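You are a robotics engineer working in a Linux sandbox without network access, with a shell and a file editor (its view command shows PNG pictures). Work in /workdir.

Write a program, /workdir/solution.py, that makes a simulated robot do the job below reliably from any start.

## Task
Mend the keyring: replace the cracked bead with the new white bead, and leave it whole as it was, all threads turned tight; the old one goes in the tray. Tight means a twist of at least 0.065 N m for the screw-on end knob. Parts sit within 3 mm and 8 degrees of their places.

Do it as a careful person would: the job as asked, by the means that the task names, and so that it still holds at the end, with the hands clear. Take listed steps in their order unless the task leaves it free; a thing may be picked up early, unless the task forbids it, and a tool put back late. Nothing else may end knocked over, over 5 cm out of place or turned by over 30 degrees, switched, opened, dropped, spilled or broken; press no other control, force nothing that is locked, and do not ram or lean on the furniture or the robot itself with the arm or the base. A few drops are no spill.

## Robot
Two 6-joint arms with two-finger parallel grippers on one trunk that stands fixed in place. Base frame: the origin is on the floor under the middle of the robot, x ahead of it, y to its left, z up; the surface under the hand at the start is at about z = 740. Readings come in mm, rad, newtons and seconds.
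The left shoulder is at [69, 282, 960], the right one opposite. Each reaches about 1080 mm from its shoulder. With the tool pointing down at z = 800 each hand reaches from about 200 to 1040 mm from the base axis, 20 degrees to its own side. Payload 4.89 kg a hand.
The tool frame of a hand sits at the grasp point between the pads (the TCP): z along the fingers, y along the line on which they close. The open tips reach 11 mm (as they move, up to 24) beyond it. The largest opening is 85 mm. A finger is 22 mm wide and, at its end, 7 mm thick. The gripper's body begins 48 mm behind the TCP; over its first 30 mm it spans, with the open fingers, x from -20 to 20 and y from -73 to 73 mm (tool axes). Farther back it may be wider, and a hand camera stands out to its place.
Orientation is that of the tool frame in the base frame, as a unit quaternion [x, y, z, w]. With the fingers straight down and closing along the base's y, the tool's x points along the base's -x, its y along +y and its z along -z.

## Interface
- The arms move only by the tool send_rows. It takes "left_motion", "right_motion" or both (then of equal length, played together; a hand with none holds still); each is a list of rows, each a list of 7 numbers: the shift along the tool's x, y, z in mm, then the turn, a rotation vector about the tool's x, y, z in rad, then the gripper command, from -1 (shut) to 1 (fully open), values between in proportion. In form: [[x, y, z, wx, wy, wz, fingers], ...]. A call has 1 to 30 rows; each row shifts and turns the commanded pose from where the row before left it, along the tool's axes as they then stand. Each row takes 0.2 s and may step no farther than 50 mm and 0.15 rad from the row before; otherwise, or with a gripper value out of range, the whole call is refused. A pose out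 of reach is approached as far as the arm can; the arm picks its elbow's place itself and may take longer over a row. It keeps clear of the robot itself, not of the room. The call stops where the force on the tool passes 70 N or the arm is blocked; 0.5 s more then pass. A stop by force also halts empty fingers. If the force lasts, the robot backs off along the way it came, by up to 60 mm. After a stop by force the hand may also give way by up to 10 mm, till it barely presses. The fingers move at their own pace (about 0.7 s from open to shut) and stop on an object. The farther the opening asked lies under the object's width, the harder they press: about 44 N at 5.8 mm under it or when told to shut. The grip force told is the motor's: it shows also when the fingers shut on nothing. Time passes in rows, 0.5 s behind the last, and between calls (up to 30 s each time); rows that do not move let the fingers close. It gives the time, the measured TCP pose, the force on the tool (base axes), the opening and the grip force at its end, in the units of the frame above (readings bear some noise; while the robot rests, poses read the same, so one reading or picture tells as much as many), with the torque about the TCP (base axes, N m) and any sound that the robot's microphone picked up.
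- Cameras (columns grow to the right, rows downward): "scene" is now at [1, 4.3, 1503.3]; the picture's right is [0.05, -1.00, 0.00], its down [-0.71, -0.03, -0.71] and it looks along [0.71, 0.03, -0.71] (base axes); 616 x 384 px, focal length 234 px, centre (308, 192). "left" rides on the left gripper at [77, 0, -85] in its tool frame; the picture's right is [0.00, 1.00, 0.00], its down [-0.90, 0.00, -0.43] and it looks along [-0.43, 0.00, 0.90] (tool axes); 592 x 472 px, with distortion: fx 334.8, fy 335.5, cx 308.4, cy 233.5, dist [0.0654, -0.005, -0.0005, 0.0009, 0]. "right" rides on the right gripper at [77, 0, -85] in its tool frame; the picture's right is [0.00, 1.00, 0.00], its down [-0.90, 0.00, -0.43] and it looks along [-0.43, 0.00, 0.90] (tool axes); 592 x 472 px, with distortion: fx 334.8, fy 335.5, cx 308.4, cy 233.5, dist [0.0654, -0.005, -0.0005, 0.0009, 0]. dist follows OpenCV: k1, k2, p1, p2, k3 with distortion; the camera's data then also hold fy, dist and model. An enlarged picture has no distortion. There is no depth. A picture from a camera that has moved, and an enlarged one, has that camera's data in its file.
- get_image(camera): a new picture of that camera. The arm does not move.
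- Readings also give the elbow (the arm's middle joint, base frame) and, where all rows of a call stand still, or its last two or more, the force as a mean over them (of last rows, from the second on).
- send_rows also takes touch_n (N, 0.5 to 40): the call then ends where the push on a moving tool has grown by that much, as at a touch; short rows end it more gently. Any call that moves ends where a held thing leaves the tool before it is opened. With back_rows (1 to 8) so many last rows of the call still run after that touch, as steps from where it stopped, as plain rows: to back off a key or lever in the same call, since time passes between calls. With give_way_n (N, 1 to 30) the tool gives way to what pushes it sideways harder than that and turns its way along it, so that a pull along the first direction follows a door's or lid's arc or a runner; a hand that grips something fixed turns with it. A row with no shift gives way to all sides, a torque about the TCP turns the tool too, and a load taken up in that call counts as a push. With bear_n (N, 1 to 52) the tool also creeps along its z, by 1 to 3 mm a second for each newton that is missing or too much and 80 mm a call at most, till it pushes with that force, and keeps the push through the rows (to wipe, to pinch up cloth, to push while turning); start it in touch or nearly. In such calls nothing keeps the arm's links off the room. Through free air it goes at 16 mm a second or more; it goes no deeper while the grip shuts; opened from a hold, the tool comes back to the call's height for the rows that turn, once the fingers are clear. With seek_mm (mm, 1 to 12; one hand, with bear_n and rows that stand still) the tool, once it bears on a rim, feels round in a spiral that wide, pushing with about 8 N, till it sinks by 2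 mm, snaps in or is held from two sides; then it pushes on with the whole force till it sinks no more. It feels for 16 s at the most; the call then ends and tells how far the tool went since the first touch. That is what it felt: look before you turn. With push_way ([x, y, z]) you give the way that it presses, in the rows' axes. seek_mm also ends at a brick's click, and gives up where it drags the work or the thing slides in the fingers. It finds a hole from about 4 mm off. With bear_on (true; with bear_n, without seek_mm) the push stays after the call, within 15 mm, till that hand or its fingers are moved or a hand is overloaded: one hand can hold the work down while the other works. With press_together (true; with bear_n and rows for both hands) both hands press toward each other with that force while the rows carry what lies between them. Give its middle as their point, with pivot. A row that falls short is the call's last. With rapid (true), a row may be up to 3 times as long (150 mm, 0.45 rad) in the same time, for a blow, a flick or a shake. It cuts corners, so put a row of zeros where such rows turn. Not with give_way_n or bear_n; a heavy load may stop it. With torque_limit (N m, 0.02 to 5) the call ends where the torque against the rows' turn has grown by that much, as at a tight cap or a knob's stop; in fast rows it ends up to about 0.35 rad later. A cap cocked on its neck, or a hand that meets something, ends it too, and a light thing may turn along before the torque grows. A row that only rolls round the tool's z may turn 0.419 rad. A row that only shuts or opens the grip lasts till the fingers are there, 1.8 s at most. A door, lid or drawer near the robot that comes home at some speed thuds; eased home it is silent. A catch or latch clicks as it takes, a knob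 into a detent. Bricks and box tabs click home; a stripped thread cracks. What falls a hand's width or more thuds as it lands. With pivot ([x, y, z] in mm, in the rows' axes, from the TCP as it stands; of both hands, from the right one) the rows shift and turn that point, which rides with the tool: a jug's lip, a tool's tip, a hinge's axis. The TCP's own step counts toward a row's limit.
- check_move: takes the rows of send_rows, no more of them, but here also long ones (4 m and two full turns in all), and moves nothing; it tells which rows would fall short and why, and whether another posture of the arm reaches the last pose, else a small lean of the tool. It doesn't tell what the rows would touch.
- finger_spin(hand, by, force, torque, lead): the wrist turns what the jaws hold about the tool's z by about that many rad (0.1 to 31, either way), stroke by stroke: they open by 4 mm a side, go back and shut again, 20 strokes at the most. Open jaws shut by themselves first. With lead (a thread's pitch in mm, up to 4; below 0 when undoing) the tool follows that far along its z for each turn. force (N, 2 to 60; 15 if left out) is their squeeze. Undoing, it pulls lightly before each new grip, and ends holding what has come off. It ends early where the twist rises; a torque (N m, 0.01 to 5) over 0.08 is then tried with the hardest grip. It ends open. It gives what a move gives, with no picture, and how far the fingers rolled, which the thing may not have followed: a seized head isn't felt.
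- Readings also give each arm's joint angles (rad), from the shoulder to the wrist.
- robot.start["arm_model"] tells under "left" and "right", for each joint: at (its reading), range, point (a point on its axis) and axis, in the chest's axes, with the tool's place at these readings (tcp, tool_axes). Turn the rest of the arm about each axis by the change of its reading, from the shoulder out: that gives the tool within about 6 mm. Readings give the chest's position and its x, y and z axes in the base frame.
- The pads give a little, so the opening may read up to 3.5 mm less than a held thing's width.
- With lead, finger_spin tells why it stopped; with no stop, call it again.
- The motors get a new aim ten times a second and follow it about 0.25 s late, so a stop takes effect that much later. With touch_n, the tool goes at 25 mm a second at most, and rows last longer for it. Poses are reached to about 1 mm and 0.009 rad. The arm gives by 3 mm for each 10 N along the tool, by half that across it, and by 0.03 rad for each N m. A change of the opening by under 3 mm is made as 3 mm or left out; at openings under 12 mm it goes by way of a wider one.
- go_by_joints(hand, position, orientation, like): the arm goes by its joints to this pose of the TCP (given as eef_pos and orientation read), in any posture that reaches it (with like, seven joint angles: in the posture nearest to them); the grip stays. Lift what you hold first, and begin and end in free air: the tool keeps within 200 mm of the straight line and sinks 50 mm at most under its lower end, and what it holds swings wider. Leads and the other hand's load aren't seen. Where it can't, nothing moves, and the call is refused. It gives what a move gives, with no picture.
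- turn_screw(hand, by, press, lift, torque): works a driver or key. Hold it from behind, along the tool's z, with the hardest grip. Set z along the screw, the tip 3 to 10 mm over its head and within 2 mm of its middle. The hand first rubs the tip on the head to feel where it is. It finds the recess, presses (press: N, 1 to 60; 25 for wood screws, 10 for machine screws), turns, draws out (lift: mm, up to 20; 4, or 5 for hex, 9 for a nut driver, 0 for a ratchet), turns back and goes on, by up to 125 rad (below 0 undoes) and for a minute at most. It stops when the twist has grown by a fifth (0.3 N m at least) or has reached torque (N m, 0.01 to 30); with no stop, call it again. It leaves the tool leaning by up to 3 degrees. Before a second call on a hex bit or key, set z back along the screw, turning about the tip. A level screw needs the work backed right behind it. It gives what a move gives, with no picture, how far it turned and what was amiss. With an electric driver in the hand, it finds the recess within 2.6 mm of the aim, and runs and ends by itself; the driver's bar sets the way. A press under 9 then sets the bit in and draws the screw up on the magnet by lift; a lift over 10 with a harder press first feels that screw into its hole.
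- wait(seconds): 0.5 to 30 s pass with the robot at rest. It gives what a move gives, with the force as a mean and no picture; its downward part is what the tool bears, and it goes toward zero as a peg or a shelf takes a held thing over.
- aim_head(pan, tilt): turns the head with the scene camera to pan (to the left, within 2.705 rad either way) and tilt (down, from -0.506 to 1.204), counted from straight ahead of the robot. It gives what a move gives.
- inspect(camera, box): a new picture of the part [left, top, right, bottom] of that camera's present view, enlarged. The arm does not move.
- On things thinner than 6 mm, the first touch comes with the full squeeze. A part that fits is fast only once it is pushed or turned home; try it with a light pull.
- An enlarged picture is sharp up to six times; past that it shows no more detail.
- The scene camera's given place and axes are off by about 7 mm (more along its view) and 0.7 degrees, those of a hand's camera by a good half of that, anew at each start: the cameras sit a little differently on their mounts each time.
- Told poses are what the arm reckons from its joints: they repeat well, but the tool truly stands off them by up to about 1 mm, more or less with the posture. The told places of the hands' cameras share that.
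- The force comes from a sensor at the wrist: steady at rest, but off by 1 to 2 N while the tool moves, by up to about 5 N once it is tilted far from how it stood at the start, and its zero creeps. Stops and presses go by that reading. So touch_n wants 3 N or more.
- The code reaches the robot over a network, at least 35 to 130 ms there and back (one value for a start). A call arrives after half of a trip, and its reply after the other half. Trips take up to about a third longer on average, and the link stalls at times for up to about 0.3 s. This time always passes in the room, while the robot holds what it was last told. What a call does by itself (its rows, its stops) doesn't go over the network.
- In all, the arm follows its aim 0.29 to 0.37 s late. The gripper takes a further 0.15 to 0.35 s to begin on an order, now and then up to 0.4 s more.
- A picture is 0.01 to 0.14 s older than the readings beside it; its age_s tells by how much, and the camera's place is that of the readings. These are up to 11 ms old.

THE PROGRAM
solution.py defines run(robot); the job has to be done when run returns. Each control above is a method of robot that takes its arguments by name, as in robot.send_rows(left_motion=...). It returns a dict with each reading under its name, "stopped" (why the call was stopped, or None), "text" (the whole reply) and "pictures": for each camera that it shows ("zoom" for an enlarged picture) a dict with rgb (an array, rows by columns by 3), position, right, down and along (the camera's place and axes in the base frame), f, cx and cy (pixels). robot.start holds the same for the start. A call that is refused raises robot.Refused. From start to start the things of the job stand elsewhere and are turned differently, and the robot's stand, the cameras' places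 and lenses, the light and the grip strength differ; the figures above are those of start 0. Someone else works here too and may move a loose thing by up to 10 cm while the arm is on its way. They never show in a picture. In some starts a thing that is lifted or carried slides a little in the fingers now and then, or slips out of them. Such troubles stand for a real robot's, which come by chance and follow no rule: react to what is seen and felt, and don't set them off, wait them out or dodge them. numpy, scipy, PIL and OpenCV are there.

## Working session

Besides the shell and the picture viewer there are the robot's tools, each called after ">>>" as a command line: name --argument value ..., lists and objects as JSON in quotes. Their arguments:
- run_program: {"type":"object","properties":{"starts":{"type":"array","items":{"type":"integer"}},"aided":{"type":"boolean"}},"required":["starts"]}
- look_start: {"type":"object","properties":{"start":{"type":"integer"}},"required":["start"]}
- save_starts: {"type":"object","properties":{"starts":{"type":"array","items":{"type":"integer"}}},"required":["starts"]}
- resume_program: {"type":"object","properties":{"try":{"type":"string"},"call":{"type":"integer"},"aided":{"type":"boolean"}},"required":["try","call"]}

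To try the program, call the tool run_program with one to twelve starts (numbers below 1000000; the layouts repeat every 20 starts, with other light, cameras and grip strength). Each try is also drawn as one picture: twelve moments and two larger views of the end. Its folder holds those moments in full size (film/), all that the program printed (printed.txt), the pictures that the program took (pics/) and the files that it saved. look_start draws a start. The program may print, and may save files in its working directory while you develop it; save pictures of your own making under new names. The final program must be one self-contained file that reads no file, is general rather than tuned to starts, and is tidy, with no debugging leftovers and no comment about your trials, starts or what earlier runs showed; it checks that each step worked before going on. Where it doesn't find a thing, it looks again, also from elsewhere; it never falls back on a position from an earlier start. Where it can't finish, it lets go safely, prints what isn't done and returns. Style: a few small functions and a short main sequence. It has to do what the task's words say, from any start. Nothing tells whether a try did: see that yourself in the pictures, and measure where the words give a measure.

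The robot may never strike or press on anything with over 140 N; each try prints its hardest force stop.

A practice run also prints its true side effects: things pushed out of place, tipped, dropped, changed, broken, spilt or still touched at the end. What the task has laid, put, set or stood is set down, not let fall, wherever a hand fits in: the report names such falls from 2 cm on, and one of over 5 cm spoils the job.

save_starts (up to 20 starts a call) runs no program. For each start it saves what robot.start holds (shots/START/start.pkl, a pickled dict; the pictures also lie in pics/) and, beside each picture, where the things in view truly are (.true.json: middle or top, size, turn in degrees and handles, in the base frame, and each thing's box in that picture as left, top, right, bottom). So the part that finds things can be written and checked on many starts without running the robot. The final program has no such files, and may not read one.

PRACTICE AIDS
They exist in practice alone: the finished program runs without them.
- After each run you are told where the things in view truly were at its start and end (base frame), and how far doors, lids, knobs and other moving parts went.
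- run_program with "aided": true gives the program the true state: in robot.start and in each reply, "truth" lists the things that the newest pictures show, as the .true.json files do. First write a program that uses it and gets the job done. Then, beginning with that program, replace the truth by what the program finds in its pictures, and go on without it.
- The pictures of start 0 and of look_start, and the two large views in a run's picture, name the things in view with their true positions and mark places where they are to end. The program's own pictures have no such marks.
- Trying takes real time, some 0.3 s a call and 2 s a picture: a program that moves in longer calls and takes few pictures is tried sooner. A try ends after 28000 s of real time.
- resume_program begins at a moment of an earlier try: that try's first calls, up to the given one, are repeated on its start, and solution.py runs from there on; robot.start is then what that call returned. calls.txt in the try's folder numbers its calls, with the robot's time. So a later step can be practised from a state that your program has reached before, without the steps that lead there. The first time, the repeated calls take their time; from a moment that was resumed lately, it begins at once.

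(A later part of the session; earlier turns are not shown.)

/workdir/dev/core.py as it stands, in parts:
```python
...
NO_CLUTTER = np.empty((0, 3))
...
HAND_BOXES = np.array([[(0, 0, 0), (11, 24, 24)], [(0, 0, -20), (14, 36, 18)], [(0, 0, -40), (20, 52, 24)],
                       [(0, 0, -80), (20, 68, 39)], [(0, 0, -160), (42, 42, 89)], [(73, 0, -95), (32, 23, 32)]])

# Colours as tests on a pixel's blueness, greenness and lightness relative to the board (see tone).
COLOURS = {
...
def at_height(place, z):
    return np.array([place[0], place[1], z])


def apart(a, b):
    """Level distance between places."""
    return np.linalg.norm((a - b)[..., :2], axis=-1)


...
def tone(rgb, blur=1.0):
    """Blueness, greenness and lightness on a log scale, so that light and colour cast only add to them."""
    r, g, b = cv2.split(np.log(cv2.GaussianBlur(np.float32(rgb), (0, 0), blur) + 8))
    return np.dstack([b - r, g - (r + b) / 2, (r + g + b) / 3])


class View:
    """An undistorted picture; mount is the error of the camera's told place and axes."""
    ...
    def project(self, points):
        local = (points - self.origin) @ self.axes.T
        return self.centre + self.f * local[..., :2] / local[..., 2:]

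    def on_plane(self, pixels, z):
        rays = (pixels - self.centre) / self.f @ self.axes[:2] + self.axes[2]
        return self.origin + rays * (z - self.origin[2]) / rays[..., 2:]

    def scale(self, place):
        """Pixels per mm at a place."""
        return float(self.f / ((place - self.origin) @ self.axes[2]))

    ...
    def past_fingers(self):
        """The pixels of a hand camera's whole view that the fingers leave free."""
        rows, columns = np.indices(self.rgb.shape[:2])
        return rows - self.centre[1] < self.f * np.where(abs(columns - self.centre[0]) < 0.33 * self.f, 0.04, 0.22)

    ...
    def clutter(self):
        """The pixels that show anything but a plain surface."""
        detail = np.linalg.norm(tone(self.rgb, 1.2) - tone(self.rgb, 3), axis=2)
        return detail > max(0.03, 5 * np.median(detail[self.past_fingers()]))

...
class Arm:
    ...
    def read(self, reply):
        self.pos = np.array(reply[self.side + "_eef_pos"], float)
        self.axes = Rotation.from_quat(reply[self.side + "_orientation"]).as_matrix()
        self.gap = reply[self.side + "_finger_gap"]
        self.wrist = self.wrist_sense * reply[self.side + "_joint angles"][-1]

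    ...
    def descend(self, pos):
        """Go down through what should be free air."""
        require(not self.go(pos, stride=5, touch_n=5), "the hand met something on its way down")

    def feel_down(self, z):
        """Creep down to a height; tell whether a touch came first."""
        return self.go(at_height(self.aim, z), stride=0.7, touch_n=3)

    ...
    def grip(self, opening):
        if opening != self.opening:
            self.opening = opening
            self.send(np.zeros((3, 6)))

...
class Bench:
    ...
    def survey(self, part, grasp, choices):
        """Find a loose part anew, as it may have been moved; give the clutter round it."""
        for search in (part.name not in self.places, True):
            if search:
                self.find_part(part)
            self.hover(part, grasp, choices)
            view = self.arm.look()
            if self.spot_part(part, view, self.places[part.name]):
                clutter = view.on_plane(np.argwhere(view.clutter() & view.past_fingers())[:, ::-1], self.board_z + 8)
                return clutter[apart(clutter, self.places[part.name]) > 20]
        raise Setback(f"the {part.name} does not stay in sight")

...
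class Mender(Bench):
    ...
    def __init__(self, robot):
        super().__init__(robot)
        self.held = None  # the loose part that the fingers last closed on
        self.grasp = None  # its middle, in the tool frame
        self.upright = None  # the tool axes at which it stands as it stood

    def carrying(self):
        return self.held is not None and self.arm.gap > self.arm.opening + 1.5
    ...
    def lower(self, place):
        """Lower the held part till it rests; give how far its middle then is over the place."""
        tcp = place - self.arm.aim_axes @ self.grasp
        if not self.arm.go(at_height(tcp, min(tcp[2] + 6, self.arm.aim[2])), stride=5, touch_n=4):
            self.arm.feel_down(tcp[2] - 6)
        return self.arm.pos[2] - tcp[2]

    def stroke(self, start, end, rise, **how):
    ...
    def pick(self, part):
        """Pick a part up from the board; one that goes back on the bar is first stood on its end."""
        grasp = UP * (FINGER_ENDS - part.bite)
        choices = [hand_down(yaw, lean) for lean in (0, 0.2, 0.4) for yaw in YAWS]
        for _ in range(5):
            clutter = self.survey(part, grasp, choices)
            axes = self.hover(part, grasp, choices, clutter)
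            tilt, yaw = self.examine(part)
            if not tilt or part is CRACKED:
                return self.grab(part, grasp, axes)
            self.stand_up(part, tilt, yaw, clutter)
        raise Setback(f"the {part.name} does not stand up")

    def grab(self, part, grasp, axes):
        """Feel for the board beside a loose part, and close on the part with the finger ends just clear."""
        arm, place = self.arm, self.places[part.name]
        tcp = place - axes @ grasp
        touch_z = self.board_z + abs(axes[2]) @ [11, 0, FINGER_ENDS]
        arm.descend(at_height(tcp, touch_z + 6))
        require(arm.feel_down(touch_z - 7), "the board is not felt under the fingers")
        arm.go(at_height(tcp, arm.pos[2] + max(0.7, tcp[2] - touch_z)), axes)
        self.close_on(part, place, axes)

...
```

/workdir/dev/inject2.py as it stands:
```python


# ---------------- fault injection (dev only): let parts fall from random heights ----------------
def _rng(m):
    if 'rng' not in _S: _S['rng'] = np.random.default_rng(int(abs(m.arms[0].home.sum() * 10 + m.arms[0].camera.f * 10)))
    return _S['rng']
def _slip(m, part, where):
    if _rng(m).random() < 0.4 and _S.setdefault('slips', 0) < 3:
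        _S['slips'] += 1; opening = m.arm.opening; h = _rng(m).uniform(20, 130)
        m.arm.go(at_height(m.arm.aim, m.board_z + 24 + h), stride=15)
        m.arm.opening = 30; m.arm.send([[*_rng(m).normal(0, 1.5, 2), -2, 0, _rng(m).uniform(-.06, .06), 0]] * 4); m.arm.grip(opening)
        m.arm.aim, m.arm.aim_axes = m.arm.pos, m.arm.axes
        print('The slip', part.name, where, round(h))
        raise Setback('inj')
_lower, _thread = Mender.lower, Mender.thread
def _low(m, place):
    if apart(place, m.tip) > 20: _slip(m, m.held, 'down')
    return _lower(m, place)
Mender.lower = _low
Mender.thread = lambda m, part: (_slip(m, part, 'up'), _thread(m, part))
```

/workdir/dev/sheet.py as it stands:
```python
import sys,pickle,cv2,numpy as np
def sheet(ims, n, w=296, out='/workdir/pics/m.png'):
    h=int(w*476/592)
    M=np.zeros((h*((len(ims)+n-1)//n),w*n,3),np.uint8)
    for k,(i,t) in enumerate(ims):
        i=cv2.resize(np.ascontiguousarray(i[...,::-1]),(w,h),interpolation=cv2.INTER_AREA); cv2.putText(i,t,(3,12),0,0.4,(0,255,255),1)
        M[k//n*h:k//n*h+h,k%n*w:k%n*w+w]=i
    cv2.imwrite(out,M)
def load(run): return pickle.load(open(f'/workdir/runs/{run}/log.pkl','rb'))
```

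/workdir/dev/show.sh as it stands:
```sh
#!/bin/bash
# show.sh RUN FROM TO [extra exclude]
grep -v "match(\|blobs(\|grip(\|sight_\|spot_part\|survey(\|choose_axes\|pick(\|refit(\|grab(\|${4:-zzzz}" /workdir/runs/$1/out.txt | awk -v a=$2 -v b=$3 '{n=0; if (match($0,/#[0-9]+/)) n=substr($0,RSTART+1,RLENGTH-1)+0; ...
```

View /workdir/pics/m.png

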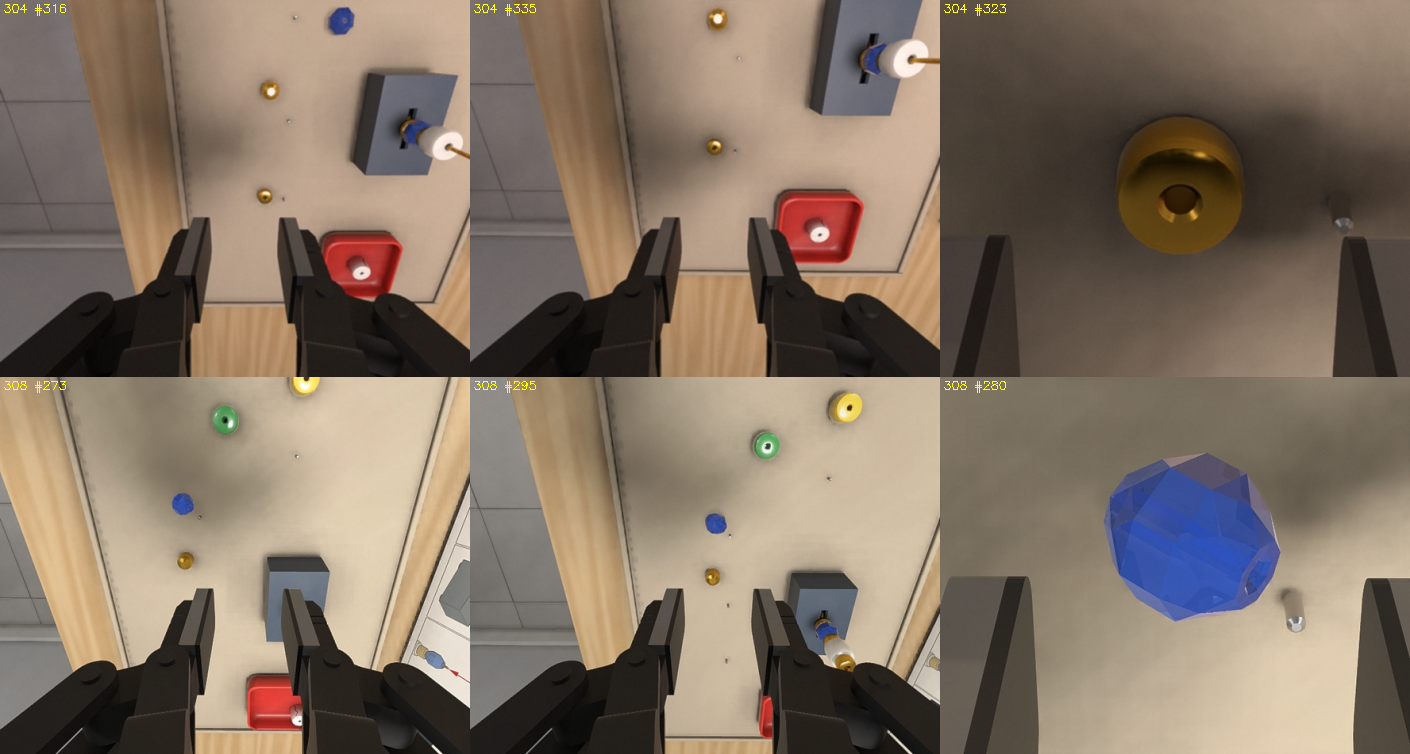

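```bash
cd /workdir
cat > dev/t_halo.py <<'E'
import sys,glob,pickle,re; sys.path.insert(0,'/workdir/dev')
from core import *
N={'end knob':'screw','bicone':'large','rondelle':'gold','white bead':'white','cracked bead':'crack'}
import collections; D=collections.defaultdict(list)
for run in sorted(glob.glob('/workdir/runs/02[078]_*')):
    files=sorted(glob.glob(run+'/pics/*_zoom.png'), key=lambda f:int(f.split('/')[-1].split('_')[0]))
    log=pickle.load(open(run+'/log.pkl','rb')); txt=open(run+'/out.txt').read()
    m=re.findall(r'mount \[(.*?)\] \[(.*?)\]',txt)[-1]; mount=np.r_[np.array(m[0].split(),float),np.radians(np.array(m[1].split(),float))]
    for i,e in enumerate(log):
        t=e['tag'].split('/')[-1]
        if not t.startswith('survey') or i>=len(files): continue
        name=t.split(':')[1]
        c=[np.array(x['centre']) for x in e['truth'] if x['name'].startswith(N[name]) and 'centre' in x and x['centre'][2]<770]
        if not c: continue
        v=View(dict(e['pic'],rgb=cv2.imread(files[i])[...,::-1].copy()),mount)
        cl=v.on_plane(np.argwhere(v.clutter()&v.past_fingers())[:,::-1],756)
        r=np.sort(apart(cl,c[0])); r=r[r>5]
        k=np.argmax(np.diff(r)>1.0) if (np.diff(r)>1.0).any() else -1
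        D[name].append(round(float(min(r[k],30)),1))
for k,v in D.items(): print(k,sorted(v))
log=pickle.load(open('/workdir/runs/028_start306/log.pkl','rb')); last=None
for e in log:
    for x in e['truth']:
        if 'leaflet' in x['name']:
            if x['centre']!=last: print(prev if last else '', '->', e['n'],e['tag'],x['centre'])
            last=x['centre']; prev=(e['n'],e['tag'])
E
python dev/t_halo.py
python - <<'E'
import re,glob,numpy as np
a=[]
for f in glob.glob('/workdir/runs/02[078]_*/out.txt'):
    L=[l for l in open(f) if 'grip(' not in l]
    for l,n in zip(L,L[1:]):
        m=re.search(r'feel_down\(([\d.]+)\) -> True.*pos \[(.*?)\]',l)
        if m and 'close_on' in n and float(m[1])<790: a.append((round(float(m[2].split()[2])-float(m[1])-7,1),re.search(r'<.*?,(.*?)>',n)[1]))
for lean in sorted({l for _,l in a}):
    v=sorted(x for x,l in a if l==lean); print(lean,len(v),v[:3],v[len(v)//2],v[-14:])
E
```

```text
white bead [14.3, 14.5, 14.6, 14.8, 14.8, 15.0, 15.0, 15.1, 15.1, 15.1, 15.1, 15.1, 15.1, 15.1, 15.2, 15.2, 15.3, 15.3, 15.3, 15.5, 15.6, 15.6, 15.7, 15.7, 15.8, 15.9, 15.9, 16.1, 16.2, 16.4, 16.8, 16.8, 17.1, 17.9, 19.4, 19.9, 20.2, 27.2, 30.0, 30.0, 30.0, 30.0, 30.0]
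rondelle [10.8, 11.2, 11.2, 11.4, 11.5, 11.5, 11.5, 11.6, 11.6, 11.6, 11.6, 11.6, 11.7, 11.7, 11.7, 11.8, 11.8, 11.9, 11.9, 11.9, 11.9, 12.0, 12.0, 12.1, 12.2, 12.2, 12.2, 12.2, 12.3, 12.3, 12.3, 12.4, 12.5, 12.5, 12.6, 12.6, 12.7, 12.8, 12.8, 12.9, 13.0, 13.0, 13.3, 14.5, 14.8, 17.2, 22.0, 30.0, 30.0]
bicone [12.0, 12.8, 12.9, 13.0, 13.2, 13.2, 13.3, 13.3, 13.4, 13.4, 13.5, 13.5, 13.5, 13.6, 13.7, 13.7, 13.7, 13.7, 13.8, 13.8, 13.8, 13.8, 13.8, 13.9, 13.9, 13.9, 13.9, 14.0, 14.0, 14.0, 14.1, 14.2, 14.2, 14.2, 14.3, 14.3, 14.4, 14.4, 14.5, 14.5, 14.5, 14.6, 14.7, 14.8, 14.9, 15.0, 15.0, 15.0, 15.1, 16.5, 17.1, 18.2, 18.6, 19.6]
end knob [10.8, 11.6, 11.7, 11.7, 11.7, 11.7, 11.8, 11.8, 11.9, 12.1, 12.1, 12.1, 12.1, 12.2, 12.2, 12.2, 12.2, 12.2, 12.2, 12.3, 12.4, 12.4, 12.6, 12.6, 12.6, 12.7, 12.7, 12.7, 12.7, 12.7, 12.9, 12.9, 13.1, 13.3, 13.6, 14.6, 14.9, 15.0, 16.5, 16.9, 16.9, 17.2, 17.6, 30.0, 30.0, 30.0, 30.0, 30.0]
 -> 10 find_keyring/find_holder [892.0, 288.0, 873.0]
(308, 'refit:bicone/pick:bicone/examine:bicone') -> 319 refit:bicone/pick:bicone/stand_up:bicone/set_aside:bicone/free_spot:bicone [885.0, 304.0, 873.0]
0.00 170 [-0.7, -0.7, -0.6] -0.2 [0.1, 2.5, 2.5, 2.7, 3.7, 3.8, 4.0, 4.4, 5.4, 5.6, 5.7, 5.7, 5.8, 5.9]
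0.08 4 [-0.4, -0.3, -0.2] -0.2 [-0.4, -0.3, -0.2, 0.0]
0.20 6 [-0.5, -0.3, -0.3] -0.2 [-0.5, -0.3, -0.3, -0.2, -0.1, -0.0]
0.49 1 [0.0] 0.0 [0.0]
```

```bash
cd /workdir; cat > dev/t_pin.py <<'E'
import sys,glob,pickle,re; sys.path.insert(0,'/workdir/dev')
from sheet import sheet
from core import *
items=[]
for run in sorted(glob.glob('/workdir/runs/02[078]_*')):
    files=sorted(glob.glob(run+'/pics/*_zoom.png'), key=lambda f:int(f.split('/')[-1].split('_')[0]))
    log=pickle.load(open(run+'/log.pkl','rb')); txt=open(run+'/out.txt').read()
    m=re.findall(r'mount \[(.*?)\] \[(.*?)\]',txt)[-1]; mount=np.r_[np.array(m[0].split(),float),np.radians(np.array(m[1].split(),float))]
    L=[l for l in txt.splitlines() if 'grip(' not in l]; seen=0
    for l,n in zip(L,L[1:]):
        m=re.search(r'feel_down\(([\d.]+)\) -> True.*#(\d+) pos \[(.*?)\]',l)
        if m and 'close_on' in n and float(m[1])<790 and float(m[3].split()[2])-float(m[1])-7>1.5:
            print(run[-12:],m[2],round(float(m[3].split()[2])-float(m[1])-7,1),re.sub(r'pos.*gap','gap',n.split(' tip')[0]).strip())
            seen+=1
            if seen>2: continue
            i=max(i for i,e in enumerate(log) if e['n']<int(m[2]) and e['tag'].split('/')[-1].startswith('survey'))
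            v=View(dict(log[i]['pic'],rgb=cv2.imread(files[i])[...,::-1].copy()),mount)
            p=at_height(np.array(m[3].split(),float),756); c,r=v.project(p).astype(int); h=int(50*v.scale(p))
            d=np.linalg.norm(tone(v.rgb,1.2)-tone(v.rgb,3),axis=2); print('   thr',5*np.median(d[v.past_fingers()]),v.rgb.shape,v.scale(p))
            o=v.rgb.copy(); o[v.clutter()]=(255,0,255)
            sl=np.s_[max(0,r-h):r+h,max(0,c-h):c+h]
            items+=[(v.rgb[sl],run[-3:]+' '+m[2]),(o[sl],'')]
sheet(items,6,230)
E
python dev/t_pin.py; dev/show.sh 028_start306 305 325 "other_places\|patches" | cut -c1-150
```

```text
020_start105 199 3.7 close_on(white bead,[597.31   2.71 757.  ],<-0.00,0.00>) -> None t=301.4 #202 gap 18.5
   thr 0.039720252 (476, 592, 3) 1.3882484574122615
020_start106 352 2.5 close_on(end knob,[834.58   3.   754.4 ],<1.50,0.00>) -> None t=485.4 #355 gap 14.0
   thr 0.017808184 (476, 592, 3) 1.6703807779246767
020_start106 374 2.7 close_on(end knob,[834.03   1.57 754.4 ],<1.50,0.00>) -> None t=512.9 #377 gap 13.6
   thr 0.01723699 (476, 592, 3) 1.6898349794872864
028_start304 325 5.9 close_on(rondelle,[872.4  -50.85 752.  ],<-0.00,0.00>) -> ! t=495.9 #328 gap 9.9
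   thr 0.0205137 (476, 592, 3) 1.343545698048633
028_start304 343 5.7 close_on(rondelle,[872.43 -50.88 752.  ],<-0.00,0.00>) -> ! t=517.9 #346 gap 9.7
   thr 0.022254031 (476, 592, 3) 1.4599748910677866
028_start304 361 5.8 close_on(rondelle,[872.27 -50.77 752.  ],<-0.00,0.00>) -> ! t=540.0 #364 gap 8.8
028_start304 379 5.7 close_on(rondelle,[872.02 -49.56 752.  ],<-0.00,0.00>) -> ! t=563.2 #382 gap 8.8
028_start305 280 3.8 close_on(white bead,[600.6  -15.93 756.4 ],<-0.00,0.00>) -> None t=408.1 #283 gap 21.3
   thr 0.056538813 (476, 592, 3) 1.3994569831422323
028_start307 117 5.6 close_on(end knob,[661.  -83.4 753.9],<-1.50,0.00>) -> ! t=211.3 #120 gap 9.5
   thr 0.026250452 (476, 592, 3) 1.4577856441102637
028_start308 285 2.5 close_on(bicone,[663.09 -95.18 757.6 ],<-1.50,0.00>) -> ! t=441.7 #288 gap 14.3
   thr 0.017438086 (476, 592, 3) 1.5085232298941318
028_start308 306 4.4 close_on(bicone,[662.85 -95.86 757.6 ],<-1.50,0.00>) -> ! t=476.1 #309 gap 13.6
   thr 0.015458299 (476, 592, 3) 1.4608661114164982
028_start308 327 5.4 close_on(bicone,[662.59 -95.58 757.6 ],<-1.50,0.00>) -> ! t=510.2 #330 gap 13.3
028_start308 348 4.0 close_on(bicone,[662.79 -95.84 757.6 ],<-1.50,0.00>) -> ! t=544.3 #351 gap 13.9
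 hover(bicone,[ 0. 0. 17.7],[33],.) -> <1.50,0.00> t=425.1 #305 pos [778. 125.1 905.6] gap 30.1 TRUE [776.0, 125.0, 756.0] yaw -13.0 tilt 125
 examine(bicone) -> (1.00,1.57) t=430.2 #308 pos [777.8 124.8 805.2] gap 30.1 TRUE [776.0, 125.0, 756.0] yaw -13.0 tilt 125
 hover(bicone,[-2.5 0. 20.7],[23],.) -> <1.57,0.08> t=433.6 #311 pos [778.1 124.2 905.6] gap 30.1 TRUE [776.0, 125.0, 756.0] yaw -13.0 tilt 125
 feel_down(765.70) -> True t=442.4 #313 pos [777.8 124.4 772.4] F [-0.8, 0.3, 1.4]
 close_on(bicone,[777.12 125.22 757.2 ],<1.57,0.08>) -> None t=446.8 #316 pos [776.6 124.2 777.3] gap 16.4 TRUE [777.0, 125.0, 756.0] yaw -14.0 tilt 1
 free_spot(bicone,<-0.00,0.00>) -> [778.32 19.1 748.2 ] t=452.4 #319 pos [853.8 53. 905.6] gap 16.4 TRUE [855.0, 53.0, 884.0] yaw -102.0 tilt 121
```

View /workdir/pics/m.png

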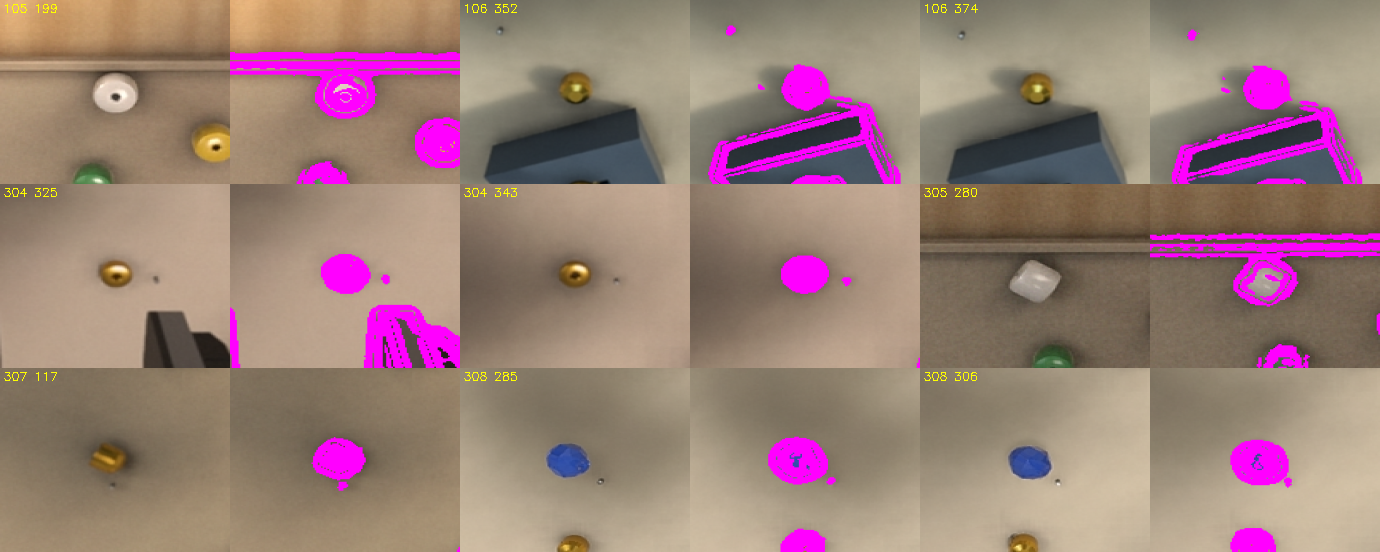

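```bash
cd /workdir; python - <<'E'
s=open('dev/core.py').read()
def rep(a,b):
    global s
    assert s.count(a)==1,a
    s=s.replace(a,b)
rep("return clutter[apart(clutter, self.places[part.name]) > 20]","return clutter[apart(clutter, self.places[part.name]) > part.width / 2 + 9]")
rep("""(42, 42, 89)], [(73, 0, -95), (32, 23, 32)]])
""","""(42, 42, 89)], [(73, 0, -95), (32, 23, 32)]])
FINGER_SPOTS = np.array([(x, y, 0) for x in (-6, 6) for y in (-16, 16)])  # under the open fingers, in the tool frame
""")
rep("""        self.upright = None  # the tool axes at which it stands as it stood
""","""        self.upright = None  # the tool axes at which it stands as it stood
        self.snags = NO_CLUTTER  # where the fingers came down for it; a new try avoids these spots
""")
rep("""            self.arm.feel_down(tcp[2] - 6)
        return""","""            self.arm.feel_down(tcp[2] - 6)
        self.snags = NO_CLUTTER
        return""")
rep("            clutter = self.survey(part, grasp, choices)\n","            clutter = np.r_[self.survey(part, grasp, choices), self.snags]\n")
rep("""        arm.descend(at_height(tcp, touch_z + 6))
""","""        self.snags = np.r_[self.snags, at_height(place, self.board_z + 8) + FINGER_SPOTS @ axes.T]
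        arm.descend(at_height(tcp, touch_z + 6))
""")
open('dev/core.py','w').write(s)
E
awk 'length>120' dev/core.py; cat dev/core.py dev/debug.py dev/inject2.py > solution.py; python -c "import ast;ast.parse(open('solution.py').read())"
```

```text
(no output)
```

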